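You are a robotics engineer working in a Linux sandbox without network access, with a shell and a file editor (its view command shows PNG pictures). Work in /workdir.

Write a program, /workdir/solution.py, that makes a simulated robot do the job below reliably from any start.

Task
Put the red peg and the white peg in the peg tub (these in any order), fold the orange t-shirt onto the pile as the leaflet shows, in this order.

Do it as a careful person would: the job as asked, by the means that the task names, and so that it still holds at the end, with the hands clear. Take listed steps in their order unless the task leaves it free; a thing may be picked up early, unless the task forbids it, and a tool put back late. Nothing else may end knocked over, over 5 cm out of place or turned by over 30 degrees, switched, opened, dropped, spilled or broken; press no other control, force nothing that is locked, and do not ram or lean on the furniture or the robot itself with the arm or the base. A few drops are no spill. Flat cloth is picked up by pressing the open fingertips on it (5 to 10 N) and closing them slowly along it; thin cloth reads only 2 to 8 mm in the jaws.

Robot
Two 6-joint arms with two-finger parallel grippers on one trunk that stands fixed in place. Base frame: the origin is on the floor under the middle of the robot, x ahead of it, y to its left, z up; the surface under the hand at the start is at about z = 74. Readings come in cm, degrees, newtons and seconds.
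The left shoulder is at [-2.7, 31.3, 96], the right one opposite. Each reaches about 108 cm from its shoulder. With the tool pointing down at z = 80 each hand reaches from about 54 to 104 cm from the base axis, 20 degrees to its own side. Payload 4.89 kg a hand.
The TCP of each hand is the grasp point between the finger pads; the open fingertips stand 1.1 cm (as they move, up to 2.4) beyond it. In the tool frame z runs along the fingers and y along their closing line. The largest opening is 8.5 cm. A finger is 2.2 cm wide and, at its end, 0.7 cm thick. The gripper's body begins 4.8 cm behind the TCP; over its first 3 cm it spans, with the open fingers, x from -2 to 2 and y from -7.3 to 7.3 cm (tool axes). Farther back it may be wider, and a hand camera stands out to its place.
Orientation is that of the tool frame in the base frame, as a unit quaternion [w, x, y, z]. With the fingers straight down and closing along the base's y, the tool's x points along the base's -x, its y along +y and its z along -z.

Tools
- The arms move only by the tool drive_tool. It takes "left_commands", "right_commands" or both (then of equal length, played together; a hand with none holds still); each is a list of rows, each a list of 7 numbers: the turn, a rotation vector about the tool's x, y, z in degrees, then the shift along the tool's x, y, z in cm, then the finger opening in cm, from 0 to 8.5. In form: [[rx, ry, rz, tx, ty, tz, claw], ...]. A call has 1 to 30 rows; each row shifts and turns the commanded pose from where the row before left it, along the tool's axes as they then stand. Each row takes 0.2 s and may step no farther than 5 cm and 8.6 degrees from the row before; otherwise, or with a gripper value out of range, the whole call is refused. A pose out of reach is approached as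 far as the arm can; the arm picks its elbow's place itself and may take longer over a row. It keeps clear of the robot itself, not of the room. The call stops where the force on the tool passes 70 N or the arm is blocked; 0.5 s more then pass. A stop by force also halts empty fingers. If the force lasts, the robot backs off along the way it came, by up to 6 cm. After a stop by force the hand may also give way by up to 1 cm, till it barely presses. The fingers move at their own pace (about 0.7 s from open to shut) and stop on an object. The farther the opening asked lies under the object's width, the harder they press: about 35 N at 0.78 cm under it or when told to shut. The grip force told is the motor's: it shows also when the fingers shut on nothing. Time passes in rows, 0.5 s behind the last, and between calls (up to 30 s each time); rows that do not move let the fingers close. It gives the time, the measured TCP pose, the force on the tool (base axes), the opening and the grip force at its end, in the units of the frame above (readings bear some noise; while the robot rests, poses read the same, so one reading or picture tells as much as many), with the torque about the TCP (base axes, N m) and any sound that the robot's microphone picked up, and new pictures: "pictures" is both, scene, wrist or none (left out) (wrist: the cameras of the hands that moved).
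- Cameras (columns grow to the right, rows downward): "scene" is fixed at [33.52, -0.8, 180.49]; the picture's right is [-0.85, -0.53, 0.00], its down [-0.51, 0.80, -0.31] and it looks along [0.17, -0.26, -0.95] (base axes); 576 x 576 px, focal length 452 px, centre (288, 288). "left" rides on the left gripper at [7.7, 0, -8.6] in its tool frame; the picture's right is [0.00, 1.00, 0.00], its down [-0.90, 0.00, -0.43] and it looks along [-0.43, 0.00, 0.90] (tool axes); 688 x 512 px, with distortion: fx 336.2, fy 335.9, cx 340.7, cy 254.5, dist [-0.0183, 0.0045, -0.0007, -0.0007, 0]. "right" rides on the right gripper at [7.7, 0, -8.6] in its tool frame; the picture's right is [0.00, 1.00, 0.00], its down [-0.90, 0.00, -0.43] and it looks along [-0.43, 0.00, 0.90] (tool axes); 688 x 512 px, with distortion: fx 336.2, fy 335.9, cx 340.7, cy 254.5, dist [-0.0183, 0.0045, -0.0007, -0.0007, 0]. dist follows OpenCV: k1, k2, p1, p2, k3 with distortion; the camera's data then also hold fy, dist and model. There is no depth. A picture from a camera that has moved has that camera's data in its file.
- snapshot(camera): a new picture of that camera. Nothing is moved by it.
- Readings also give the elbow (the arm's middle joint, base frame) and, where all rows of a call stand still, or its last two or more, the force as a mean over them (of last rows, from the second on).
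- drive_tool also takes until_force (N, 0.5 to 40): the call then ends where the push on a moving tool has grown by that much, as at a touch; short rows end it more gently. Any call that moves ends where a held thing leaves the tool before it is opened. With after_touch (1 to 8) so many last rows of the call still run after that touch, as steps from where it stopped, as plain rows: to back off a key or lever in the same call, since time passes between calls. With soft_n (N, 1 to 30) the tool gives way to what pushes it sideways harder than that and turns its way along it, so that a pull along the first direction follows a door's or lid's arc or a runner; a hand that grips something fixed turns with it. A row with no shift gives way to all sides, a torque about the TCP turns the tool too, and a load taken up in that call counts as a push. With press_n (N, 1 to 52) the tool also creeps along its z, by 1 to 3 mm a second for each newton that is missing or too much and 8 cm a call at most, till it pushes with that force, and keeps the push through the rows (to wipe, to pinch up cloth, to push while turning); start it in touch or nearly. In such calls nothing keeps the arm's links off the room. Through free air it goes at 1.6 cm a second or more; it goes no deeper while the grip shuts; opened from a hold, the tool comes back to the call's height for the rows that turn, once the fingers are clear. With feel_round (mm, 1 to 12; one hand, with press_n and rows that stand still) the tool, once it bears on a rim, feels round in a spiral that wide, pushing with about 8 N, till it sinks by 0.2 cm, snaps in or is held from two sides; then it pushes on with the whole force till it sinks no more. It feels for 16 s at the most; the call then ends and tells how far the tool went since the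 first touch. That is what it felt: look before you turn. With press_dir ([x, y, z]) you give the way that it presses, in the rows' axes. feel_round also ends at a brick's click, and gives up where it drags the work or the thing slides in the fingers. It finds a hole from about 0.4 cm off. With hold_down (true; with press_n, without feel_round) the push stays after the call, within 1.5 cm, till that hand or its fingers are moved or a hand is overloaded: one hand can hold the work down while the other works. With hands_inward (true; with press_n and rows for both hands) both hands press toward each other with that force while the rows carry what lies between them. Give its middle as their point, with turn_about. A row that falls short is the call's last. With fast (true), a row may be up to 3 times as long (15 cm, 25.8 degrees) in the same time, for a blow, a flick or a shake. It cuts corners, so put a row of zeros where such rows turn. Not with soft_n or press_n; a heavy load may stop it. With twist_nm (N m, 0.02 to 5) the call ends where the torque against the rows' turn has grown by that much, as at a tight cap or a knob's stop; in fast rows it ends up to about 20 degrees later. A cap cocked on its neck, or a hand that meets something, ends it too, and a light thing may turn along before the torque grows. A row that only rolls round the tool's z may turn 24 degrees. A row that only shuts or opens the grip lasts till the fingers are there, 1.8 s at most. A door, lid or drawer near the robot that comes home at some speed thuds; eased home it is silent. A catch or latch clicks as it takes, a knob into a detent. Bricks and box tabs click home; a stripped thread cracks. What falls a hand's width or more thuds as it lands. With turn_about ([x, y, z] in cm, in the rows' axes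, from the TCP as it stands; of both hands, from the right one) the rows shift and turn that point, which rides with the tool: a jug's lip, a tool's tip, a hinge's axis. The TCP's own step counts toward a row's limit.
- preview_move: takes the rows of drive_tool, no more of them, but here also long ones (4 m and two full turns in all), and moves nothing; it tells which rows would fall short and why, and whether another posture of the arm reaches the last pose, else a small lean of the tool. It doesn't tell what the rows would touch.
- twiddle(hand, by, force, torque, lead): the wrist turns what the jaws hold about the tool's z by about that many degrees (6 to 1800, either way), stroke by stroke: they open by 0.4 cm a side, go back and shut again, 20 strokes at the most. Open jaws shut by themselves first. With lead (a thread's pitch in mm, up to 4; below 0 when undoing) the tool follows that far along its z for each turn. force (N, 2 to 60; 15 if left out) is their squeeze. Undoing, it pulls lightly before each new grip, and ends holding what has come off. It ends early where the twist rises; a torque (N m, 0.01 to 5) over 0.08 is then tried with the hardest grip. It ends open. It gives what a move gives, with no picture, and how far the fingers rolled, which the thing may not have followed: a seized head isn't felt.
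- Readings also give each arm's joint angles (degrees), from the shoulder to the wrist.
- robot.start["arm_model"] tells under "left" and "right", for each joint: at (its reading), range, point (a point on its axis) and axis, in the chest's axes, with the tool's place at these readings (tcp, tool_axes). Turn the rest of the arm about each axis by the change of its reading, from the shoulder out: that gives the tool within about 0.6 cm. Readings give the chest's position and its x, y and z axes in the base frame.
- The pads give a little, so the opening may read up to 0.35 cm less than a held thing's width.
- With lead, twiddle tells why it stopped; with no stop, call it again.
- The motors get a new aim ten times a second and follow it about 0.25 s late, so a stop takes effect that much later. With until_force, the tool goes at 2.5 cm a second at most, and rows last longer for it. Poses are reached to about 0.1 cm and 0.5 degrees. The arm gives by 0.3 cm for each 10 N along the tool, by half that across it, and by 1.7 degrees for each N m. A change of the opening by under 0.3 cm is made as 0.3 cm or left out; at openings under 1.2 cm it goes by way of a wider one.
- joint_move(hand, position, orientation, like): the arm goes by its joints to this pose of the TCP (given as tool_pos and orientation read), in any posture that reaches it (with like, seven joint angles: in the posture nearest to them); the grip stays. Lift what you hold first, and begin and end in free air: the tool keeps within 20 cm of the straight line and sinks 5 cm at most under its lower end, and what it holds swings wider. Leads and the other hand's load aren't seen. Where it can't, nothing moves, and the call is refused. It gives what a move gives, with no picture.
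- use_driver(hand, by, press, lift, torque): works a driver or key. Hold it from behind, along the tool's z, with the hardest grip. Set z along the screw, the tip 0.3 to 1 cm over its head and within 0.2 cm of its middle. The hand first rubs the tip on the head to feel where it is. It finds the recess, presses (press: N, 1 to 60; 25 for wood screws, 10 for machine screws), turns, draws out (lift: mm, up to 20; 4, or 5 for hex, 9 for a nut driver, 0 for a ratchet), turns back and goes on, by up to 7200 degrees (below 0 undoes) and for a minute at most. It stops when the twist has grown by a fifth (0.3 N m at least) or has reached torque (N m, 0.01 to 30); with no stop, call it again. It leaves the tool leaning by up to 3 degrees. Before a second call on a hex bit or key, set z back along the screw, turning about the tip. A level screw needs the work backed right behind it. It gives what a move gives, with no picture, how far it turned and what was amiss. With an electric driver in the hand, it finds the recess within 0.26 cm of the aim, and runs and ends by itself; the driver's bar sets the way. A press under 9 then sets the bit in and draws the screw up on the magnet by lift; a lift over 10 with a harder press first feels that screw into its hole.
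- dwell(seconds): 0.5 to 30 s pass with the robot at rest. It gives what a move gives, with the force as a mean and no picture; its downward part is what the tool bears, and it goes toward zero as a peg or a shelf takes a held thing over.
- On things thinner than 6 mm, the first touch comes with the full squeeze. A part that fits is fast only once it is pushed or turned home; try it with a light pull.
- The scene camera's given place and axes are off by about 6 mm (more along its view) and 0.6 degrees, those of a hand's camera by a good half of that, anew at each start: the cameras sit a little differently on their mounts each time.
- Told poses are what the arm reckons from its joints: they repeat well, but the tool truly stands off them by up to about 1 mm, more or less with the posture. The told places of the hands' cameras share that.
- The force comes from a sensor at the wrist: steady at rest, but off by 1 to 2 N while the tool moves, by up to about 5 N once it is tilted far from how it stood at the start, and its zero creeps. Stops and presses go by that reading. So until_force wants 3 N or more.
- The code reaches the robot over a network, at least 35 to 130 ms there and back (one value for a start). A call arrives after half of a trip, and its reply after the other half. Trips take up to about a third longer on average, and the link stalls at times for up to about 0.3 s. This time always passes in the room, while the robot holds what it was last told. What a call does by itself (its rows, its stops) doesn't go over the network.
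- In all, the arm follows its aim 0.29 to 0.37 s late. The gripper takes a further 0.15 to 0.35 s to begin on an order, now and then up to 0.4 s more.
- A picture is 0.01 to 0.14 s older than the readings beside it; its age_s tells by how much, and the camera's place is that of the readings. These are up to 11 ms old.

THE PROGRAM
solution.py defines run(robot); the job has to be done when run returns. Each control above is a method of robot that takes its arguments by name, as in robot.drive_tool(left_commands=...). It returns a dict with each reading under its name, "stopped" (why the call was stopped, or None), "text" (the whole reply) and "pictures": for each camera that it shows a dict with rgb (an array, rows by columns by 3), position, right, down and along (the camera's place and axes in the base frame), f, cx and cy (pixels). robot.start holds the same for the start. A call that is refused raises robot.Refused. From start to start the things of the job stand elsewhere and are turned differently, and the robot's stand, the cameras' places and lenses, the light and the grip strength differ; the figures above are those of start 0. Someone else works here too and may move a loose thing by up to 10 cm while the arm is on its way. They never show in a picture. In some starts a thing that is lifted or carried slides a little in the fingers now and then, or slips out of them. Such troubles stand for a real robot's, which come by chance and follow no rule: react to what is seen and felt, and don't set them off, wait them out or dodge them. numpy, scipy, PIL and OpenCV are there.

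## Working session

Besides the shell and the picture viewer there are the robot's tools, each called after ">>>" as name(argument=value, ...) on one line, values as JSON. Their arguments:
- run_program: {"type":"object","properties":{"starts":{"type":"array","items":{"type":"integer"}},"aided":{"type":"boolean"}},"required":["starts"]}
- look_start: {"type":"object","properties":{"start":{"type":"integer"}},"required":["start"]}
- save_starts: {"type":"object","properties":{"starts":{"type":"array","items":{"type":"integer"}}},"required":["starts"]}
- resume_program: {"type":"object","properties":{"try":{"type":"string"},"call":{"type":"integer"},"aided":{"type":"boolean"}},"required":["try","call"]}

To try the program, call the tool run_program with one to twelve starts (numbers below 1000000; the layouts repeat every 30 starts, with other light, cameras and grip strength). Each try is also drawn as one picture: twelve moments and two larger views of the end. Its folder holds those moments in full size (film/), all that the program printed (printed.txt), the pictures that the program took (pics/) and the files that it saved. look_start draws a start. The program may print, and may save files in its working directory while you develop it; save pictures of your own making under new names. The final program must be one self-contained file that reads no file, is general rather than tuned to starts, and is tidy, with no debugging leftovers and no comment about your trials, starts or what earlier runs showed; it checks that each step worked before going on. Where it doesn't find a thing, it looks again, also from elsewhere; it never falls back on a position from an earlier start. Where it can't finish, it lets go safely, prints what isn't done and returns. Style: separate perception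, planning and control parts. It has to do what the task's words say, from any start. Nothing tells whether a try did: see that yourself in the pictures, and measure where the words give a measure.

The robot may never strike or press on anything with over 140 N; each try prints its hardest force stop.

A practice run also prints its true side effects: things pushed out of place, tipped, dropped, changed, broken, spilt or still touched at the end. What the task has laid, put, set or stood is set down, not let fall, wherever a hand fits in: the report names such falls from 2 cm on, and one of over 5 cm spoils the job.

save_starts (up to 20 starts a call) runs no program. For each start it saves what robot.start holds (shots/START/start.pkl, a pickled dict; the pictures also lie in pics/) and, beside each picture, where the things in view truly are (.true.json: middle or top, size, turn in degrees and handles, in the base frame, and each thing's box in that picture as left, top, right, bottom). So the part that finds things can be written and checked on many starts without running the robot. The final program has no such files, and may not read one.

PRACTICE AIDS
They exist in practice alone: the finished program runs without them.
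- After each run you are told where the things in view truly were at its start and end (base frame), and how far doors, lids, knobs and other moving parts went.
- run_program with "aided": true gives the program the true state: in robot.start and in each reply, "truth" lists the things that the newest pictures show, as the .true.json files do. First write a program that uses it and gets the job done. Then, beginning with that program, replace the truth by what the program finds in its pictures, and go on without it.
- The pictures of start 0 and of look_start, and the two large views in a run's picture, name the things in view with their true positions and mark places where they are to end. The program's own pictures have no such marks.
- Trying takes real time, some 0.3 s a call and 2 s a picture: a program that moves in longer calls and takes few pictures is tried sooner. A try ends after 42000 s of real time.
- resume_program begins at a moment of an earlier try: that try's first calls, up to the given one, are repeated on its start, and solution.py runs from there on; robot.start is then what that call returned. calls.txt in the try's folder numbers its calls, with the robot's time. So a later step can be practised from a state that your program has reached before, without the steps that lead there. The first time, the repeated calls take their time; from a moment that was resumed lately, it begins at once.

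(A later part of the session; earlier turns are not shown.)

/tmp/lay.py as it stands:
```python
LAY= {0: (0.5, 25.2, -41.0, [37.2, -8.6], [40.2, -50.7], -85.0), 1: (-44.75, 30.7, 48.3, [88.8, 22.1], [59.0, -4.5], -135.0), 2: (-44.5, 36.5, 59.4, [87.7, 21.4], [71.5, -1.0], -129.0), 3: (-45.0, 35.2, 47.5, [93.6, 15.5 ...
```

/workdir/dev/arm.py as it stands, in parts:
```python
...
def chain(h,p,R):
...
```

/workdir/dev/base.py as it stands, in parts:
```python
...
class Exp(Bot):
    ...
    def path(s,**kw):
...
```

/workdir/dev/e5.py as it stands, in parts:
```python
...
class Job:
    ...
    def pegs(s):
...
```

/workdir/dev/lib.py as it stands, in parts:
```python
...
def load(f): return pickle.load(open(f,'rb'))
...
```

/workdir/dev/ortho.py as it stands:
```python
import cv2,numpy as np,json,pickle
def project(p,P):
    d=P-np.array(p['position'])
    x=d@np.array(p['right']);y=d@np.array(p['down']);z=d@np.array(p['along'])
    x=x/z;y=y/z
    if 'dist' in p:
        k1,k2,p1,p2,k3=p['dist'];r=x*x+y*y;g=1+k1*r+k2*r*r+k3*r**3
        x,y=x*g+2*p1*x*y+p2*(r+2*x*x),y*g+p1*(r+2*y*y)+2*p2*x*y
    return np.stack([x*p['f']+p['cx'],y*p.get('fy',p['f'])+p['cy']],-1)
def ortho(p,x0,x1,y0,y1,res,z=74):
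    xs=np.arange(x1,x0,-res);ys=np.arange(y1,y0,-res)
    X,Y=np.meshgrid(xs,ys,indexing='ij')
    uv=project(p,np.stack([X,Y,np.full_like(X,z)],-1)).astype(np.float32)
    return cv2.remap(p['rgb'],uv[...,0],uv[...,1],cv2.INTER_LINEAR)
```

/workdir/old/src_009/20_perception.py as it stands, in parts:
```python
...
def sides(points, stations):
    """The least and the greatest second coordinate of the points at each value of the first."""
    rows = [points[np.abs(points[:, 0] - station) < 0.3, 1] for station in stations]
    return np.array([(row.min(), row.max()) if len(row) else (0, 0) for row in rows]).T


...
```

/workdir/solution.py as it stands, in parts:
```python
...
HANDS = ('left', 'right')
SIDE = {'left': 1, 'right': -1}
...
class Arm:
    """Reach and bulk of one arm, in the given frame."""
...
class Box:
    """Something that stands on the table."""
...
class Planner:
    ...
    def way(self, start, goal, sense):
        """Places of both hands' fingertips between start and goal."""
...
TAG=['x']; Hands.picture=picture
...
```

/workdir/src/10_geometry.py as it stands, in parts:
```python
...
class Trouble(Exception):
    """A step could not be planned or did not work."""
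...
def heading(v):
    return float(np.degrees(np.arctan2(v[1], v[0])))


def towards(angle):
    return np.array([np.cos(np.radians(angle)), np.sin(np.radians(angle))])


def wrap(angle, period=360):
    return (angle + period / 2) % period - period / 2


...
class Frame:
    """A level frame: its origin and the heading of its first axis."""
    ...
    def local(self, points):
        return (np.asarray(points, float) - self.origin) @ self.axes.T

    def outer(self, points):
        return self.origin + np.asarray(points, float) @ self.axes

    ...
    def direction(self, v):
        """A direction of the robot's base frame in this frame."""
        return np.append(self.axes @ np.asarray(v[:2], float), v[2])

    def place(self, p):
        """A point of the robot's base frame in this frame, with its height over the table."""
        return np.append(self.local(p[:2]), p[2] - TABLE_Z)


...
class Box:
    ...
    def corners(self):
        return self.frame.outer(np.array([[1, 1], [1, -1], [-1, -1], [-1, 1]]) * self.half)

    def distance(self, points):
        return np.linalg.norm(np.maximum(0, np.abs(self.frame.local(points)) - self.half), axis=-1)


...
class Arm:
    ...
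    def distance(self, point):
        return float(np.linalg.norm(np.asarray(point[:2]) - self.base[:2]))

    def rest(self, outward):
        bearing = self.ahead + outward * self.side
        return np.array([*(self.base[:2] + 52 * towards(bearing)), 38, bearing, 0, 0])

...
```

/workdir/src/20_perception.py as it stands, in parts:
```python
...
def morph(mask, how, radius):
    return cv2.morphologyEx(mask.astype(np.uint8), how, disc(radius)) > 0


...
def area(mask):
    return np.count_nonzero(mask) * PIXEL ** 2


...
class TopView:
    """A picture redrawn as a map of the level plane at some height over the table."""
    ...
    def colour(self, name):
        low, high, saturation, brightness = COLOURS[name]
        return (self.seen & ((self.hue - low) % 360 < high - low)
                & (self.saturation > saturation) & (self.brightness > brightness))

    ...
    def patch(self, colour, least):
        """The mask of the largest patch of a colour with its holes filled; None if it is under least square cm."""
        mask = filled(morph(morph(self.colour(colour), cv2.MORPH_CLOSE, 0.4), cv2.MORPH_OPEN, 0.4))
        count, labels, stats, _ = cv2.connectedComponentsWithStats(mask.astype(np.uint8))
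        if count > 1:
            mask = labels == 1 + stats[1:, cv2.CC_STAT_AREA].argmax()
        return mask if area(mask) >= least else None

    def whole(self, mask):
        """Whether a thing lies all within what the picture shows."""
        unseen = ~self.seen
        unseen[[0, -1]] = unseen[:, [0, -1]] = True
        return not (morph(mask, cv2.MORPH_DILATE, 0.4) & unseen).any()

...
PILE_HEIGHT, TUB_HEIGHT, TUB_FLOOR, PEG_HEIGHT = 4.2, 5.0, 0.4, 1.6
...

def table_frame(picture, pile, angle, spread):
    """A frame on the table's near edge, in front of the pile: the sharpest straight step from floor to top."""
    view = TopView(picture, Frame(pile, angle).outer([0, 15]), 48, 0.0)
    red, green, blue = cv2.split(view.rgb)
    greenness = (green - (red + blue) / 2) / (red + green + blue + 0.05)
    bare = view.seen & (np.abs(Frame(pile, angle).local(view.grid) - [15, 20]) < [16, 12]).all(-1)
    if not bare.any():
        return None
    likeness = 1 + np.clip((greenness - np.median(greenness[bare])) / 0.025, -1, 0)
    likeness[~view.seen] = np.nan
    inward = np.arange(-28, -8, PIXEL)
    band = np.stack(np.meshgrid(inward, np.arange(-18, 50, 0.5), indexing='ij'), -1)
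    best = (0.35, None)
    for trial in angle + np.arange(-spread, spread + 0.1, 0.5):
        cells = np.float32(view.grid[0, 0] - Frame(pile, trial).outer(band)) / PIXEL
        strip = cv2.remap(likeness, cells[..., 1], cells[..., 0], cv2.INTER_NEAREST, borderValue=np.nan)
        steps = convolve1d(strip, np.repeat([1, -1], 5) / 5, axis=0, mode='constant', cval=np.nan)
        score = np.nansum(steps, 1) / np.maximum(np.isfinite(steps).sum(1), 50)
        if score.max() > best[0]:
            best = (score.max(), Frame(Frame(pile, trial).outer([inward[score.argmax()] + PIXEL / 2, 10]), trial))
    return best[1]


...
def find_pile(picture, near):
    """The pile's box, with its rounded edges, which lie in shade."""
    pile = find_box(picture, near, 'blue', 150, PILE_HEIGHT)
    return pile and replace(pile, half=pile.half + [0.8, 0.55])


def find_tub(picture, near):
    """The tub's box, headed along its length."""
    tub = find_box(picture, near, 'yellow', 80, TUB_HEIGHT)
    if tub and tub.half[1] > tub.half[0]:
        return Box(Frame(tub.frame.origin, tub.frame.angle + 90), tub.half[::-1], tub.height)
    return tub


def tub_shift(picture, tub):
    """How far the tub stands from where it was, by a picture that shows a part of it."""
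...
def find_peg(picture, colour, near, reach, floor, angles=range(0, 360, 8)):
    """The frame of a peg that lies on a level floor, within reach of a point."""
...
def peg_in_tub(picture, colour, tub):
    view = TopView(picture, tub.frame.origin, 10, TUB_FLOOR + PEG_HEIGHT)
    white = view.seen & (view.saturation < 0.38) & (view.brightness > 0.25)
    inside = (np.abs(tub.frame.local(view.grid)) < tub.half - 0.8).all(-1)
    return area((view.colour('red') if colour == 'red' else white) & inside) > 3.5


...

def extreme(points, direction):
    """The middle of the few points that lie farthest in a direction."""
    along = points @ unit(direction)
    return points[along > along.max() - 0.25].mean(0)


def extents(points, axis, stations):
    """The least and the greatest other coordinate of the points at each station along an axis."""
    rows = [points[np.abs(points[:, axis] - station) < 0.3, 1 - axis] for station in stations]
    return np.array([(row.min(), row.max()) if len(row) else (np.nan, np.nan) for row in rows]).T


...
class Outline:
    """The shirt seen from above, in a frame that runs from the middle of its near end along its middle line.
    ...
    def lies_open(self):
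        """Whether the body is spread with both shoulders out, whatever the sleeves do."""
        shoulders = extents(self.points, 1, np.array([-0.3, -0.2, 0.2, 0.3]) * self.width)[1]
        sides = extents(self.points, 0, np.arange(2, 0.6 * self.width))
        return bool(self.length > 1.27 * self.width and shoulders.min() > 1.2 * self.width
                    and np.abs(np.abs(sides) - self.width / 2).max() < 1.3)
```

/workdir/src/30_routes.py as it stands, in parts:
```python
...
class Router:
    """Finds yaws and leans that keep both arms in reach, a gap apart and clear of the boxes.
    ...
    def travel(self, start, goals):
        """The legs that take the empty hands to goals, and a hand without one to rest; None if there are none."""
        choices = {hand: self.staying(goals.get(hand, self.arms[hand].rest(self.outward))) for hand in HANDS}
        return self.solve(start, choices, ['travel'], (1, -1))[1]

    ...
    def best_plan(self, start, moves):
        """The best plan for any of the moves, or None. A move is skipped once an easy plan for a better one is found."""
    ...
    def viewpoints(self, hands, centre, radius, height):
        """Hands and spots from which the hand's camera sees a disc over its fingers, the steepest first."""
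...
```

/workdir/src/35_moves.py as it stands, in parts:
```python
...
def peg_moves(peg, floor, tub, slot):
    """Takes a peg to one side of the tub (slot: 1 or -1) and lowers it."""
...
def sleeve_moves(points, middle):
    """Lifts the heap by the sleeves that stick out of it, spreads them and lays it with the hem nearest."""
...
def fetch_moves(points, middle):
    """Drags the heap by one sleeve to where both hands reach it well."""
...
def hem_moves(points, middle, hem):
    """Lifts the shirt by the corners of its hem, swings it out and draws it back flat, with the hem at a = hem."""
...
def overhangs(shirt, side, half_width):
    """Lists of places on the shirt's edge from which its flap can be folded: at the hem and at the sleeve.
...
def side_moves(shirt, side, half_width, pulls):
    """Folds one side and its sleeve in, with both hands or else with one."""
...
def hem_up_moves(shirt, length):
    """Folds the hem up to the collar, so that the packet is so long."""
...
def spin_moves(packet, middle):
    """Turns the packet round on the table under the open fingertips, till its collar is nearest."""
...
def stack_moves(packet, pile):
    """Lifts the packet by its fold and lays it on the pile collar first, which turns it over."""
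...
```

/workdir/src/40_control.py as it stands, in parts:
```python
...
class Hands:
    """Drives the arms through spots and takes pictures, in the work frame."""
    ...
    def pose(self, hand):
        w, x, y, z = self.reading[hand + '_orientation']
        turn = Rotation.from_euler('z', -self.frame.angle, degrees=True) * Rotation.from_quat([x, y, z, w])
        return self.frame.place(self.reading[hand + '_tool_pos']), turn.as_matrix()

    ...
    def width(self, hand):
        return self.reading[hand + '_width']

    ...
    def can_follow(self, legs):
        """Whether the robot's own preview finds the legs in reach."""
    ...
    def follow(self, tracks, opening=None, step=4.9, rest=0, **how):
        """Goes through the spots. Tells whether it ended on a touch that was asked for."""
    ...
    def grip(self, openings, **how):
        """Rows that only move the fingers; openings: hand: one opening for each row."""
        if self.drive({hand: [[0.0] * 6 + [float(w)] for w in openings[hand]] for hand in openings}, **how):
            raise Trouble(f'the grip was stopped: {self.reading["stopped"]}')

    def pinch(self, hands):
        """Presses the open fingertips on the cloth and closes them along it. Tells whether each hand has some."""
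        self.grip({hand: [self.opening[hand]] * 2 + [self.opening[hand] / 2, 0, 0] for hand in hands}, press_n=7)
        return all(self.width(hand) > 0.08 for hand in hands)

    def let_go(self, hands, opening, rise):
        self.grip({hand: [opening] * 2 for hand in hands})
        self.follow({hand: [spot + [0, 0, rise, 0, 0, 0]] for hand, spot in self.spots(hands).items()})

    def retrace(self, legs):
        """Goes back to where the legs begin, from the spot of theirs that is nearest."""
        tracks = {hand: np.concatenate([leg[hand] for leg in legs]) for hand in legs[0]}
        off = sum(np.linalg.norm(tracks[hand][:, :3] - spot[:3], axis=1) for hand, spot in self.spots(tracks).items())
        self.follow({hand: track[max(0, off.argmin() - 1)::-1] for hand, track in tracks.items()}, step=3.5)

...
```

```bash
cd /workdir; python3 - <<'E'
p='src/20_perception.py'; s=open(p).read()
s=s.replace('''def extreme(points, direction):''','''def find_shirt(picture, near, height):
    """The points that the shirt covers, if it is all in view."""
    view = TopView(picture, near, 38, height)
    mask = view.patch('orange', 150)
    return view.grid[mask] if mask is not None and view.whole(mask) else None


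def shows_print(picture, near, height):
    view = TopView(picture, near, 38, height)
    mask = view.patch('orange', 150)
    return mask is not None and area(morph(mask & ~view.colour('orange'), cv2.MORPH_OPEN, 0.6)) > 15


def common(points, others):
    return points[np.isin(points @ [1, 1j], others @ [1, 1j])]


def extreme(points, direction):''')
s=s.replace('''def table_frame(picture, pile, angle, spread):''','''def find_layout(picture):
    """From the scene camera: the middles of the pile and of the heap, and a frame on the table's edge."""
    view = TopView(picture, (50, -10), 75, 3.0)
    masks = [view.patch(colour, 120) for colour in ('blue', 'orange')]
    if any(mask is None for mask in masks):
        return None
    pile, heap = (view.grid[mask].mean(0) for mask in masks)
    frame = table_frame(picture, pile, round(heading(heap - pile)) - 90, 25)
    return frame and (pile, heap, frame)


def table_frame(picture, pile, angle, spread):''')
open(p,'w').write(s)
E
cat > src/50_job.py <<'E'


# ---------------------------------------------------------------- control: the job

# The gap between the arms and how far outward an idle one rests, tried in this order.
CAUTION = ((2.5, 40), (4.0, 15), (5.5, 65))
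LEAFLET = Box(Frame(np.array([70., 25.]), 0), np.array([15., 32.]), 27)
PACE = {'lift': {}, 'back': {'step': 3, 'rest': 4}, 'swing': {'fast': True}, 'lay': {'step': 3.5}}


class Job:
    def __init__(self, robot):
        self.hands = Hands(robot)
        self.arms = {hand: Arm(hand, self.hands.frame) for hand in HANDS}
        self.boxes = {}
        self.pile_place = self.place = self.middle = None
        self.shirt_angle = 0.0

    # ---- moving and looking

    def checked(self, search, legs_of):
        """What search finds with the least caution that the robot's preview accepts, else the first it finds."""
        first = None
        for gap, outward in CAUTION:
            found = search(Router(self.arms, list(self.boxes.values()), gap, outward), self.hands.spots())
            if found and self.hands.can_follow(legs_of(found)):
                return found
            first = first or found
            if not first and outward == CAUTION[1][1]:
                break
        return first

    def go(self, goals):
        """Takes the empty hands to goals, or to rest. Tells whether there was a way."""
        legs = self.checked(lambda router, start: router.travel(start, goals), lambda legs: legs)
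        if legs:
            self.hands.follow(legs['travel'], opening=dict.fromkeys(goals, 8.5))
        return bool(legs)

    def approach(self, moves):
        """Plans the best of the moves and takes the hands over its holds."""
        moves = list(moves)
        plan = self.checked(lambda router, start: router.best_plan(start, moves), lambda plan: plan.legs)
        if plan is None:
            raise Trouble('it is out of reach')
        self.hands.follow(plan.legs['travel'], opening={hand: hold.opening for hand, hold in plan.move.holds.items()})
        return plan

    def view(self, centre, radius, height, hands=HANDS):
        """A picture of a disc by a hand's camera, or None."""
        hands = sorted(hands, key=lambda hand: self.arms[hand].distance(centre))
        for hand, spot in Router(self.arms, [], *CAUTION[0]).viewpoints(hands, np.asarray(centre), radius, height):
            if self.go({hand: spot}):
                return self.hands.picture(hand)
        return None

    def look(self, name, find, centre, radius, height=0.0, hands=HANDS):
        """What find makes of a picture of a disc; failing that, of pictures from farther off and from either side."""
        for wider, eyes in ((0, hands), (6, hands[:1]), (6, hands[-1:]), (14, hands)):
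            picture = self.view(centre, radius + wider, height, eyes)
            found = None if picture is None else find(picture)
            if found is not None:
                return found
        raise Trouble(f'the {name} was not found')

    @staticmethod
    def until(name, look, done, act, tries):
        """Looks and acts in turn till the step is seen to be done; gives what was seen last."""
        TAG[0] = name
        seen = look()
        for _ in range(tries):
            if done(seen):
                break
            try:
                act(seen)
            except Trouble as trouble:
                print(f'{name}: {trouble}')
            seen = look()
        if not done(seen):
            if V.get('go_on', 1) and name[:4] in ('fold', 'stac'):
                print('TROUBLE going on after', name)
                return seen
            raise Trouble(f'{name} did not work')
        return seen

    # ---- the table

    def set_frame(self, inner):
        """Works from now on in a frame that is given in the present one."""
        frame = Frame(self.hands.frame.outer(inner.origin), self.hands.frame.angle + inner.angle)
        self.pile_place, self.place = inner.local([self.pile_place, self.place])
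        self.hands.set_frame(frame)
        self.arms = {hand: Arm(hand, frame) for hand in HANDS}

    def survey(self):
        for outward in (40, 65, 15):
            self.go({hand: arm.rest(outward) for hand, arm in self.arms.items()})
            layout = find_layout(self.hands.picture('scene'))
            if layout:
                break
        else:
            raise Trouble('the pile and the shirt were not found')
        self.pile_place, self.place, frame = layout
        self.set_frame(frame)
        self.boxes = {'leaflet': LEAFLET, 'heap': Box(Frame(self.place, 0), np.array([3.5, 3.5]), 10)}
        self.set_frame(self.look('edge of the table', lambda picture: table_frame(picture, self.pile_place, 0, 4),
                                 (8, 5), 26))
        self.see_pile()

    def see_pile(self):
        pile = self.look('pile', lambda picture: find_pile(picture, self.pile_place), self.pile_place, 16, PILE_HEIGHT)
        self.boxes['pile'], self.pile_place = pile, pile.frame.origin
        return pile

    def see_tub(self):
        """The tub, and the colours of the pegs that are in it."""
        def find(picture):
            tub = find_tub(picture, near)
            return tub and (tub, [colour for colour in PEGS if peg_in_tub(picture, colour, tub)])

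        if 'tub' in self.boxes:
            near = self.boxes['tub'].frame.origin
        else:
            near = self.pile_place + [22, 0]
            near = self.look('tub', find, near, 22, TUB_HEIGHT)[0].frame.origin
        self.boxes['tub'], pegs = self.look('tub', find, near, 11, TUB_HEIGHT)
        return self.boxes['tub'], pegs

    # ---- the pegs

    def see_peg(self, colour):
        """A peg's frame and the height of what it lies on: the pile or, if it has left that, the table."""
        pile, tub = self.boxes['pile'], self.boxes['tub']
        round_pile = [pile.frame.outer(place) for place in ((16, 0), (0, 14), (0, -14), (16, 16), (16, -16))]
        for centre, radius in [(pile.frame.origin, 13), *((place, 15) for place in round_pile), (pile.frame.origin, 18)]:
            picture = self.view(centre, radius, PILE_HEIGHT)
            for floor in (PILE_HEIGHT, 0.0) if picture else ():
                peg = find_peg(picture, colour, centre, radius, floor)
                if peg and (pile.distance(peg.origin) == 0) == (floor > 0) and tub.distance(peg.origin) > 0:
                    return peg, floor
        raise Trouble(f'the {colour} peg was not found')

    def move_peg(self, colour, tub):
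        peg, floor = self.see_peg(colour)
        plan = self.approach(peg_moves(peg, floor, tub, PEGS[colour]))
        (hand,), legs = plan.move.holds, plan.legs
        opening = PEG_OPENING
        try:
            self.hands.follow(legs['down'], until_force=5)
            there = find_peg(self.hands.picture(hand), colour, peg.origin, 1.5, floor, peg.angle + np.array([-8, 0, 8]))
            if there is None or self.hands.spots()[hand][2] > floor + 1.0:
                raise Trouble('the peg is not between the fingers')
            self.hands.grip({hand: [0.8] * 3})
            if not 1.1 < self.hands.width(hand) < 2.3:
                raise Trouble('the fingers did not get the peg')
            self.carry_peg(hand, legs, tub)
            opening = self.hands.width(hand) + 0.9
        finally:
            self.hands.let_go([hand], opening, 9)

    def carry_peg(self, hand, legs, tub):
        """Lowers the peg into the tub; if the tub isn't there any more, back to where it was taken."""
        self.hands.follow(legs['carry'])
        shift = tub_shift(self.hands.picture(hand), tub)
        if shift is None or np.linalg.norm(shift) < 2:
            self.hands.follow(legs['lower'], until_force=5)
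            if self.hands.spots()[hand][2] < 2.8:
                return
        self.hands.follow({hand: legs['carry'][hand][::-1]})
        self.hands.follow(legs['down'], until_force=5)
        raise Trouble('the way into the tub is not free')

    def stow_pegs(self):
        def move_next(seen):
            tub, stowed = seen
            self.move_peg(next(colour for colour in PEGS if colour not in stowed), tub)

        self.until('stowing the pegs', self.see_tub, lambda seen: len(seen[1]) == len(PEGS), move_next, 9)

    # ---- the shirt

    def see_shirt(self, along, radius, height, hands=HANDS):
        """The shirt's points; its middle is expected so far along from its place."""
        centre = self.place + along * towards(self.shirt_angle)
        return self.look('shirt', lambda picture: find_shirt(picture, centre, height), centre, radius, height, hands)

    def measure(self, length, radius, height, straight, guide=None):
        shirt = Outline(self.see_shirt(length / 2, radius, height), self.shirt_angle, straight, guide)
        self.place, self.shirt_angle = shirt.frame.origin, shirt.frame.angle
        return shirt

    def handle(self, moves):
        """Pinches the cloth, does the best of the moves and lets go; after trouble, where it took hold."""
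        plan = self.approach(moves)
        holds, legs = plan.move.holds, {name: leg for name, leg in plan.legs.items() if name != 'travel'}
        self.hands.follow(legs['down'], step=3.1)
        try:
            if not self.hands.pinch(holds):
                raise Trouble('the fingers did not get the cloth')
            for name in plan.move.legs:
                if name == 'spread':
                    self.spread(legs)
                else:
                    self.hands.follow(legs[name], **PACE[name])
            self.place, self.shirt_angle = plan.move.result.origin, plan.move.result.angle
        except Trouble:
            self.hands.retrace(list(legs.values()))
            raise
        finally:
            self.hands.let_go(holds, 3.6, 7)

    def spread(self, legs):
        """Parts the hands till the cloth is taut, and makes them keep a little less than that span."""
        self.hands.follow(legs['spread'], until_force=3.5)
        spots = self.hands.spots()
        more = min(2.0, spots['left'][1] - spots['right'][1] - 1 - SLEEVE_SPAN)
        legs['lay'] = {hand: legs['lay'][hand] + [0, SIDE[hand] * more / 2, 0, 0, 0, 0] for hand in HANDS}

    def open_heap(self):
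        def see():
            if 'heap' not in self.boxes:
                return self.see_shirt(8, 27, 0.8)
            return common(*(self.see_shirt(0, 20, 0.8, (hand,)) for hand in HANDS))

        def lift(points):
            self.boxes['heap'] = replace(self.boxes.get('heap', heap), frame=Frame(points.mean(0), 0))
            self.handle([*sleeve_moves(points, self.middle),
                         *(replace(move, penalty=60) for move in fetch_moves(points, self.middle))])
            del self.boxes['heap']

        heap = self.boxes['heap']
        self.until('spreading the sleeves', see, lambda points: np.ptp(points[:, 1]) > 35, lift, 4)
        self.boxes.pop('heap', None)

    def lay_flat(self):
        def is_flat(points):
            try:
                return Outline(points, 0, 22.5).lies_open()
            except Trouble:
                return False

        reach = min(arm.distance((36, self.middle + 10)) for arm in self.arms.values())
        hem = 2.3 if reach < 100 else 0.8
        points = self.until('laying the shirt flat', lambda: self.see_shirt(20, 28, 0.4), is_flat,
                            lambda points: self.handle(hem_moves(points, self.middle, hem)), 3)
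        return Outline(points, 0, 22.5)

    def fold_side(self, shirt, side, guide):
        """Folds one side in, going by the other side, which lies so far to the left of the middle line."""
        half_width = self.boxes['pile'].half[1] - 0.15

        def fold(shirt):
            self.handle(side_moves(shirt, side, half_width, self.pulls(shirt, half_width) if side < 0 else (0,)))

        self.place, self.shirt_angle = shirt.frame.origin, shirt.frame.angle
        return self.until('folding a side in', lambda: self.measure(shirt.length, 27, 0.5, 22.5, guide),
                          lambda shirt: not overhangs(shirt, side, half_width), fold, 3)

    def pulls(self, shirt, half_width):
        """By how much the shirt may be drawn to the right as that side is folded, so that the left one is in reach."""
        room = shirt.frame.origin[1] - half_width - self.left_of_things() - 2.5
        sleeve = shirt.frame.outer(extreme(shirt.points, (0, 1)))
        pulls = [pull for pull in (0, room / 2, room) if (pull == 0 or pull > 3)
                 and min(arm.distance(sleeve - [0, pull]) for arm in self.arms.values()) < 102]
        return pulls or [room if room > 3 else 0]

    def left_of_things(self):
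        return max(self.boxes['pile'].corners[:, 1].max(), self.boxes['tub'].corners[:, 1].max() - 1.8)

    def fold_hem(self, strip):
        length = 2 * self.boxes['pile'].half[0] - 0.5
        return self.until('folding the hem up', lambda: self.measure(length + 8, 24, 1.2, 35),
                          lambda shirt: shirt.length < length + 5,
                          lambda shirt: self.handle(hem_up_moves(shirt, length)), 2)

    def spin(self, packet):
        plan = self.approach(spin_moves(packet, self.middle))
        (hand,) = plan.move.holds
        self.hands.follow(plan.legs['down'], step=3.1)
        try:
            self.hands.grip({hand: [8.5] * 2}, press_n=V.get('press', 4))
            leg = plan.legs['spin'][hand].copy()
            leg[:, 2] = self.hands.spots()[hand][2]
            self.hands.follow({hand: leg}, press_n=V.get('press', 4))
        finally:
            self.hands.let_go([hand], 8.5, 7)
        self.place, self.shirt_angle = plan.move.result.origin, plan.move.result.angle

    def stack(self, packet):
        pile = self.see_pile()
        if V.get('spin'):
            TAG[0] = 'spin'
            self.spin(packet)

        def see():
            on_pile = pile.distance(self.place + 11 * towards(self.shirt_angle)) == 0
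            return self.measure(packet.length, 18, 1.5 + pile.height * on_pile, 20)

        def on_pile(shirt):
            return pile.distance(shirt.frame.outer([shirt.length / 2, 0])) == 0

        self.until('stacking the shirt', see, on_pile, lambda shirt: self.handle(stack_moves(shirt, pile)), 2)

    def fold_shirt(self):
        self.see_pile()
        self.middle = self.left_of_things() + 24.8
        self.open_heap()
        shirt = self.lay_flat()
        shirt = self.fold_side(shirt, -1, shirt.width / 2)
        folded = np.nanmedian(extents(shirt.points, 0, np.arange(3, 22.5))[0])
        shirt = self.fold_side(shirt, 1, folded)
        self.stack(self.fold_hem(shirt))


PEGS = {'white': -1, 'red': 1}


def run(robot):
    job = Job(robot)
    to_do = {'put the pegs in the tub': job.stow_pegs, 'fold the shirt onto the pile': job.fold_shirt}
    try:
        job.survey()
        for name, step in list(to_do.items()):
            step()
            del to_do[name]
    except Trouble as trouble:
        print(f'Not done: {"; ".join(to_do)} ({trouble}).')
    try:
        job.go({})
    except Trouble as trouble:
        print(f'The hands could not be drawn back ({trouble}).')
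E
cat > dev/instr.py <<'E'


# ---- dev only
import time, pickle, traceback
LOG=open('log.txt','w'); T0=time.time()
def print(*a):
    LOG.write(' '.join(str(x) for x in a)+'\n'); LOG.flush()
def r1(x): return np.round(np.array(x,float),1).tolist()
_drive=Hands.drive
def drive(s,rows,**how):
    st=_drive(s,rows,**how); S=s.spots(rows)
    print(f"  t={s.reading['time']:.1f} real={time.time()-T0:.0f} n={len(next(iter(rows.values())))} {how or ''} {'STOP '+str(st) if st else ''}",*[f"{h[0]}:{r1(S[h])} w={s.width(h)} F={s.reading[h+'_wrist_force']}" for h in rows])
    if 'short' in s.reading.get('text',''): print('   TEXT',s.reading['text'][:400])
    return st
Hands.drive=drive
NPIC=[0]; TRUTH={}; TAG=['survey']; V={}
SHORT={'stowing the pegs':'peg','spreading the sleeves':'s1','laying the shirt flat':'s2','folding a side in':'s3','folding the hem up':'s4','stacking the shirt':'s5'}
def picture(s,camera,name=''):
    r=s.robot.snapshot(camera=camera); p=dict(r['pictures'][camera])
    p.update({axis:s.frame.direction(p[axis]) for axis in ('right','down','along')},position=s.frame.place(p['position']),on_hand=camera in HANDS)
    tr={}
    for o in r.get('truth') or []:
        d={k:(s.frame.place(v) if k in('centre','neck','top') else [s.frame.place(c) for c in v] if k.endswith('corners') else v-s.frame.angle if k=='yaw' else v) for k,v in o.items()}
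        n=o['name']
        if 'centre' not in o: n+=' top'
        elif n.startswith('folded'): n='pile' if o['centre'][2]>76 else 'pile0'
        tr[n]=d
    TRUTH.update(tr); NPIC[0]+=1; name=SHORT.get(TAG[0],TAG[0])+name; print('   picture',NPIC[0],name,camera)
    if 'orange t-shirt' in tr and name[0]=='s' and name!='survey': print('   truth',name,{k:(r1(v) if k!='lies_open' else v) for k,v in tr['orange t-shirt'].items() if k not in('name','box')})
    if not MOCK: pickle.dump(dict(p,truth=tr,frame=(s.frame.origin,s.frame.angle),time=r.get('time'),spots=s.spots()),open(f'p{NPIC[0]:03d}_{name}_{camera}.pkl','wb'))
    return p
Hands.picture=picture; MOCK=[]
def hook(cls,name):
    def deco(f):
        old=getattr(cls,name); setattr(cls,name,lambda s,*a,**k:f(old,s,*a,**k))
    return deco
@hook(Hands,'can_follow')
def _(old,s,legs):
    pm=s.robot.preview_move; said=[]
    class R:
        Refused=s.robot.Refused
        def preview_move(_,**k):
            try: r=pm(**k)
            except R.Refused as e: print('   PREVIEW refused',e); raise
            if 'every row is in reach' not in r['text']: print('   PREVIEW',r['text'][:700])
            return r
    robot,s.robot=s.robot,R()
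    try: return old(s,legs)
    finally: s.robot=robot
@hook(Router,'best_plan')
def _(old,s,start,moves):
    t=time.time(); p=old(s,start,moves)
    print('   plan',SHORT.get(TAG[0],TAG[0]),s.gap,*(('cost',round(p.cost,1),'pen',round(p.move.penalty,1),{h[0]:r1([*k.point,k.closing]) for h,k in p.move.holds.items()}) if p else ('NONE',)),f'{time.time()-t:.1f}s'); LAST[0]=p or LAST[0]; return p
LAST=[None]
@hook(Job,'approach')
def _(old,s,moves):
    p=old(s,moves); LAST[0]=p
    if MOCK: MOCK[0].planned(p,s)
    return p
@hook(Hands,'pinch')
def _(old,s,hands):
    if V.get('pics',1) and not MOCK:
        for h in hands: s.picture(h,'x0')
    if V.get('scoop') and TAG[0][:4] in ('fold','stac'):
        rows={}
        for h in hands:
            w=s.opening[h]; k=np.sign(s.pose(h)[1][:2,1]@-towards(LAST[0].move.holds[h].closing))
            rows[h]=[[0.]*6+[w]]*2+[[0,0,0,0,float(k*w/6),0,float(w*(2-i)/3)] for i in range(3)]+[[0.]*7]*2
        if s.drive(rows,press_n=7): raise Trouble('scoop stopped')
        ok=all(s.width(h)>.08 for h in hands)
    else: ok=old(s,hands)
    if V.get('pics',1) and not MOCK:
        for h in hands: s.picture(h,'x1')
    return ok
@hook(Hands,'let_go')
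def _(old,s,hands,opening,rise):
    if V.get('pics',1) and not MOCK and TAG[0][:4]!='stow':
        for h in hands: s.picture(h,'x2')
    old(s,hands,opening,rise)
    if MOCK: MOCK[0].done(LAST[0],s)
@hook(Hands,'follow')
def _(old,s,tracks,*a,**k):
    r=old(s,tracks,*a,**k)
    if not MOCK and LAST[0] and TAG[0][:4]=='stac' and tracks is LAST[0].legs.get('lift'):
        for c in ('scene',*tracks): s.picture(c,'hang')
    return r
@hook(Job,'measure')
def _(old,s,*a,**k):
    o=old(s,*a,**k); r,l=extents(o.points,0,np.arange(2,o.length-1,4.))
    print('MEAS',SHORT.get(TAG[0],TAG[0]),r1(o.frame.origin),round(o.frame.angle,1),'len',r1(o.length),'\n     left',r1(l),'\n     right',r1(r)); return o
@hook(Job,'see_pile')
def _(old,s):
    p=old(s); print('PILE',r1(p.frame.origin),r1(p.frame.angle),r1(2*p.half),'true',*([r1(TRUTH['pile']['centre']),r1(wrap(TRUTH['pile']['yaw']+90,180))] if 'pile' in TRUTH else [])); return p
@hook(Job,'see_peg')
def _(old,s,c):
    p,f=old(s,c); T=TRUTH.get(c+' peg'); print('PEG',c,r1(p.origin),r1(p.angle),f,'true',*([r1(T['centre']),r1(T['yaw'])] if T else [])); return p,f
@hook(Job,'survey')
def _(old,s):
    old(s); k=min(LAY,key=lambda k:np.linalg.norm(s.hands.frame.outer(s.place)-LAY[k][3])+np.linalg.norm(s.hands.frame.outer(s.pile_place)-LAY[k][4]))
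    V.update(VAR.get(k,{})); print('LAYOUT',k,V,'frame',r1(s.hands.frame.angle),'arms',[r1(a.base[:2]) for a in s.arms.values()])
_run=run
def run(robot):
    try: _run(robot)
    except Exception: print(traceback.format_exc())
    print('END')
E
cat > dev/var.py <<'E'
VAR={}
E
cat > dev/mk.sh <<'E'
cd /workdir
python3 -c "
import pickle
L=pickle.load(open('dev/layouts.pkl','rb'))
print('LAY=',{k:(float(v['th']),round(float(v['a0']),1),round(float(v['b0']),1),v['T']['orange t-shirt']['centre'][:2],v['T']['pile']['centre'][:2],v['T']['pile']['yaw']) for k,v in L.items()})" > /tmp/lay.py
cat src/[1-5]*.py dev/instr.py /tmp/lay.py dev/var.py "$@" > ${OUT:-solution.py}
E
cat > dev/mock2.py <<'E'
"kinematic mock with drawn pictures"
import sys,pickle,json,numpy as np,os,cv2,time
sys.path.insert(0,'/workdir/dev')
from scipy.spatial.transform import Rotation as Rot
from ortho import project
import arm
LL=pickle.load(open('/workdir/dev/layouts.pkl','rb'))
HALF=[(0,15.75),(24.7,15.75),(24.3,19.7),(32.3,23.3),(38.2,13),(42,4.3),(40.7,0)]
STRIP=[(0,9.4),(39.5,9.4),(42,4.3),(40.7,0)]
def sym(h,g=None): return np.array(h+[(a,-b) for a,b in (g or h)[::-1]],float)
class Mock:
    class Refused(Exception): pass
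    def __init__(s,i,M):
        s.start=pickle.load(open(f'/workdir/shots/{i}/start.pkl','rb')); s.l=l=LL[i%30]; T=l['T']; s.M=M; s.i=i; s.st=dict(s.start); Frame=M['Frame']
        s.F=Frame(l['u']*l['a0']+l['v']*l['b0'],l['th']); fr=lambda o,d=0:Frame(np.array(o['centre'][:2]),o['yaw']+d)
        s.pile=fr(T['pile'],90); s.tub=fr(T['peg tub']) if 'peg tub' in T else Frame(s.F.outer([42,-4]),l['th']-95)
        s.pegs={c:[fr(T[c+' peg']) if c+' peg' in T else Frame(s.pile.outer([d,0]),s.pile.angle+80),5.5] for c,d in (('red',-3),('white',4))}
        A,B=[np.array(c[:2]) for c in T['orange t-shirt']['own_corners'][2:]]; d=(A-B)/20.5; n=np.array([-d[1],d[0]])
        s.shirt=np.array([A+2*d+n,A+2*d-n,(A+B)/2-9*n,B-2*d-n,B-2*d+n,(A+B)/2+9*n]); s.z=.8; s.sides=[HALF,HALF]
    def preview_move(s,**k): return dict(text='every row is in reach')
    def planned(s,p,job): s.job=job
    def done(s,p,H):
        M=s.M; tag=M['SHORT'].get(M['TAG'][0],M['TAG'][0]); R=p.move.result; out=lambda q:H.frame.outer(R.outer(q)); s.z=.5
        if tag=='peg':
            h,=p.move.holds; c=min(s.pegs,key=lambda c:np.linalg.norm(s.pegs[c][0].origin-H.frame.outer(p.move.holds[h].point)))
            s.pegs[c]=[M['Frame'](out([0,0]),s.tub.angle),1.7]; s.z=.8
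        elif tag=='s1':
            if 'spread' in p.legs: s.shirt=out(sym([(1.5,15.5),(0,14.5),(1,0)][::-1]+[(11,16),(16,22),(18,20),(17,0)]))
            else: s.shirt=s.shirt-s.shirt.mean(0)+out([0,0])
        elif tag=='s2': s.shirt=out(sym(HALF))
        elif tag=='s3':
            P=[R.local(k.point) for k in p.move.holds.values()]; side=int(s.sides[1] is not HALF and not getattr(s,'part',0)==-1)
            k=0 if side else 1
            if len(P)==1 and P[0][0]<8: s.sides[k]=[(0,9.4),(10,9.4),(22,15),(24.3,17.7),(32.3,21.3),(38.2,13),(42,4.3),(40.7,0)]; s.part=-1 if k else 1
            else: s.sides[k]=STRIP; s.part=0
            s.shirt=out(sym(*s.sides))
        elif tag=='s4': s.shirt=out(sym([(0,9.6),(20,9.6),(22.5,4.3),(21.2,0)])); s.z=1.3
        elif tag in('spin','s5'): s.shirt=out(sym([(0,9.6),(20,9.6),(22.5,4.3),(21.2,0)])); s.z=1.4 if tag=='spin' else 5.7
    def drive_tool(s,**k):
        s.st=dict(s.st); n=0; M=s.M; tr={}
        for h in ('left','right'):
            q=s.st[h+'_orientation']; p=np.array(s.st[h+'_tool_pos']);R=Rot.from_quat([*q[1:],q[0]]).as_matrix(); m=3 if k.get('fast') else 1
            rows=k.get(h+'_commands') or [[0]*6+[s.st[h+'_width']]]*len(k.get('left_commands') or k['right_commands']); n=len(rows); assert 1<=n<=30; tr[h]=[]
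            for r in rows:
                assert np.linalg.norm(r[:3])<=8.6*m and np.linalg.norm(r[3:6])<=5*m and 0<=r[6]<=8.5,r
                p=p+R@r[3:6];R=R@Rot.from_rotvec(r[:3],degrees=True).as_matrix(); tr[h].append((p,R))
            q=Rot.from_matrix(R).as_quat(); s.st[h+'_tool_pos']=p.round(2).tolist(); s.st[h+'_orientation']=[q[3],*q[:3]]; s.st[h+'_width']=1.8 if r[6]==.8 else max(.4,r[6])
        for a,b in zip(tr['left'],tr['right']):
            A,B=arm.chain('left',*a),arm.chain('right',*b); g=arm.gap(A,B) if np.linalg.norm(a[0]-b[0])<45 else (99,)
            if g[0]<.8 or max(A['D'],B['D'])>81.2 or min(A['D'],B['D'])<19 or max(abs(A['roll']),abs(B['roll']))>172: print('  layout',s.i,M['TAG'][0],'t',round(s.st['time'],1),'gap',np.round(g,1),[(round(c['D'],1),round(c['roll'])) for c in (A,B)]); break
        s.st['time']+=n*.2+.6; s.st['stopped']=None; s.st['text']=''
        return s.st
    def snapshot(s,camera):
        p=dict(s.start['pictures'][camera]); M=s.M
        if camera!='scene':
            q=s.st[camera+'_orientation']; R=Rot.from_quat([*q[1:],q[0]]).as_matrix()
            p.update(position=np.array(s.st[camera+'_tool_pos'])+R@[7.7,0,-8.6],right=R[:,1],down=R@[-.9026,0,-.4306],along=R@[-.4306,0,.9026])
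        im=np.full_like(p['rgb'],(170,170,170)); q={k:v for k,v in p.items() if k!='dist'}
        def draw(poly,z,col):
            P=np.column_stack([poly,[74+z]*len(poly)]); P=np.concatenate([np.linspace(a,b,30) for a,b in zip(P,np.roll(P,-1,0))])
            P=P[(P-p['position'])@np.array(p['along'])>3]
            if len(P): cv2.fillPoly(im,[np.int32(project(q,P)*8)],col,cv2.LINE_AA,3)
        box=lambda a,b:np.array([[a,b],[a,-b],[-a,-b],[-a,b]])
        draw(s.F.outer(box(42,65)+[42,20]),0,(160,190,160)); draw(s.pile.outer(box(10.65,8.9)),4.2,(50,90,170)); draw(s.tub.outer(box(7,5.5)),5,(220,190,40))
        draw(s.shirt,s.z,(220,120,50))
        for c,(f,z) in s.pegs.items(): draw(f.outer(M['PEG_OUTLINE']),z,(200,40,40) if c=='red' else (240,240,235))
        p['rgb']=im
        if os.environ.get('PICS'): cv2.imwrite(f"m{M['NPIC'][0]+1:03d}.png",im[...,::-1])
        return dict(s.st,pictures={camera:p})
for i in sys.argv[1:]:
    os.makedirs(f'/tmp/mock/{i}',exist_ok=True); os.chdir(f'/tmp/mock/{i}'); t=time.time()
    M={'__name__':'__main__'}; exec(compile(open('/tmp/mocksol.py').read(),'/tmp/mocksol.py','exec'),M); M['V'].update(eval(os.environ.get('V','{}')))
    m=Mock(int(i),M); M['MOCK'].append(m); M['run'](m); log=open('log.txt').read().splitlines()
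    plans=' '.join(w[1]+':'+(w[4]+('/'+w[6] if float(w[6]) else '') if w[3]=='cost' else 'NONE')+(f'({w[-1]})' if float(w[-1][:-1])>8 else '') for w in (l.split() for l in log if l.startswith('   plan')))
    print(i,'t',round(m.st['time']),'cpu',round(time.time()-t),plans,*['\n     '+l for l in log if not l.startswith((' ','MEAS','PILE','PEG','LAYOUT','END'))],*(['\n'+l for l in log[-8:]] if any('Traceback' in l for l in log) else []),flush=True)
E
cat > dev/mockall.sh <<'E'
cd /workdir; OUT=/tmp/mocksol.py bash dev/mk.sh
printf '%s\n' "$@" | OMP_NUM_THREADS=1 xargs -P2 -n1 python3 -W ignore dev/mock2.py 2>&1 | cut -c1-260
E
bash dev/mockall.sh 4 10
```

```text
10 t 193 cpu 74 peg:16.5/6.2 s1:5.5 s2:19.6/10(8.2s) s3:13.6 s3:13.9 s4:15.5/6 s5:96.0(47.7s)
4 t 202 cpu 160 peg:0.4 peg:5.3 s1:0.5 s2:0.4 s3:2.9 s3:4.9 s4:5.0 s5:44.8(139.9s)
```

```bash
cd /workdir; time V="dict(spin=1,tr='a')" bash dev/mockall.sh 2 25 1 3 29 18 20 13 12 0 17 5
```

```text
2 t 218 cpu 37 peg:0.2 peg:0.2 s1:35.9/11 s2:107.5/10 s3:31.8/12.9 s3:41.7/40 s3:43.6/24 s4:20.0/6 spin:2.8 s5:43.7(9.8s)
25 t 228 cpu 39 peg:0.1 peg:0.2 s1:79.1/60 s1:22.8/4 s2:72.7/10 s3:19.4/12.8 s3:41.7/40 s3:35.8/12 s4:18.4/6 spin:2.8 s5:40.9(9.6s)
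1 t 213 cpu 41 peg:0.1 peg:0.1 s1:19.5 s2:43.5/10 s3:17.2/12.8 s3:41.7/40(14.5s) s3:9.7 s4:10.1 spin:2.9 s5:8.5
3 t 216 cpu 47 peg:0.1 peg:0.2 s1:30.6 s2:61.0/10 s3:18.5/12.8 s3:41.7/40 s3:21.0 s4:14.1 spin:3.0 s5:20.4(18.2s)
29 t 211 cpu 43 peg:0.1 peg:0.2 s1:8.3 s2:29.7/10 s3:15.6/12.8 s3:41.7/40(19.0s) s3:6.8 s4:9.4 spin:2.1 s5:5.6
18 t 219 cpu 43 peg:0.1 peg:0.1 s1:50.9/4 s2:79.6/10 s3:20.8/12.9 s3:41.7/40 s3:31.0/12 s4:16.0 spin:4.1 s5:31.1(15.4s)
13 t 205 cpu 23 peg:10.9/6.2 peg:5.6 s1:0.6 s2:11.7 s3:4.9 s3:4.5 s4:7.5 spin:2.9 s5:12.1
12 t 206 cpu 23 peg:1.7 peg:0.7 s1:3.8 s2:13.6/4 s3:4.1 s3:10.7 s4:8.8 spin:0.5 s5:4.8
0 t 213 cpu 38 peg:0.5 peg:2.1 s1:2.8 s2:5.9 s3:4.2 s3:3.0 s4:12.4 spin:0.2 s5:17.8(20.0s)
20 t 219 cpu 129 peg:0.3 peg:0.2 s1:2.1 s2:15.9 s3:75.7/12(83.6s) s3:3.2 s4:13.8 spin:0.8 s5:42.2(26.4s)
17 t 235 cpu 52 peg:0.3 peg:0.2 s1:2.6 s2:14.8 s3:4.0 s3:47.3/40(22.2s) s3:1.5 s4:16.9(8.6s) spin:2.1 s5:3.8
5 t 204 cpu 21 peg:2.6 peg:0.6 s1:0.6 s2:8.9 s3:5.2 s3:3.2 s4:6.1 spin:0.4 s5:4.4
real	4m31.927s
user	8m18.477s
sys	0m30.934s
```

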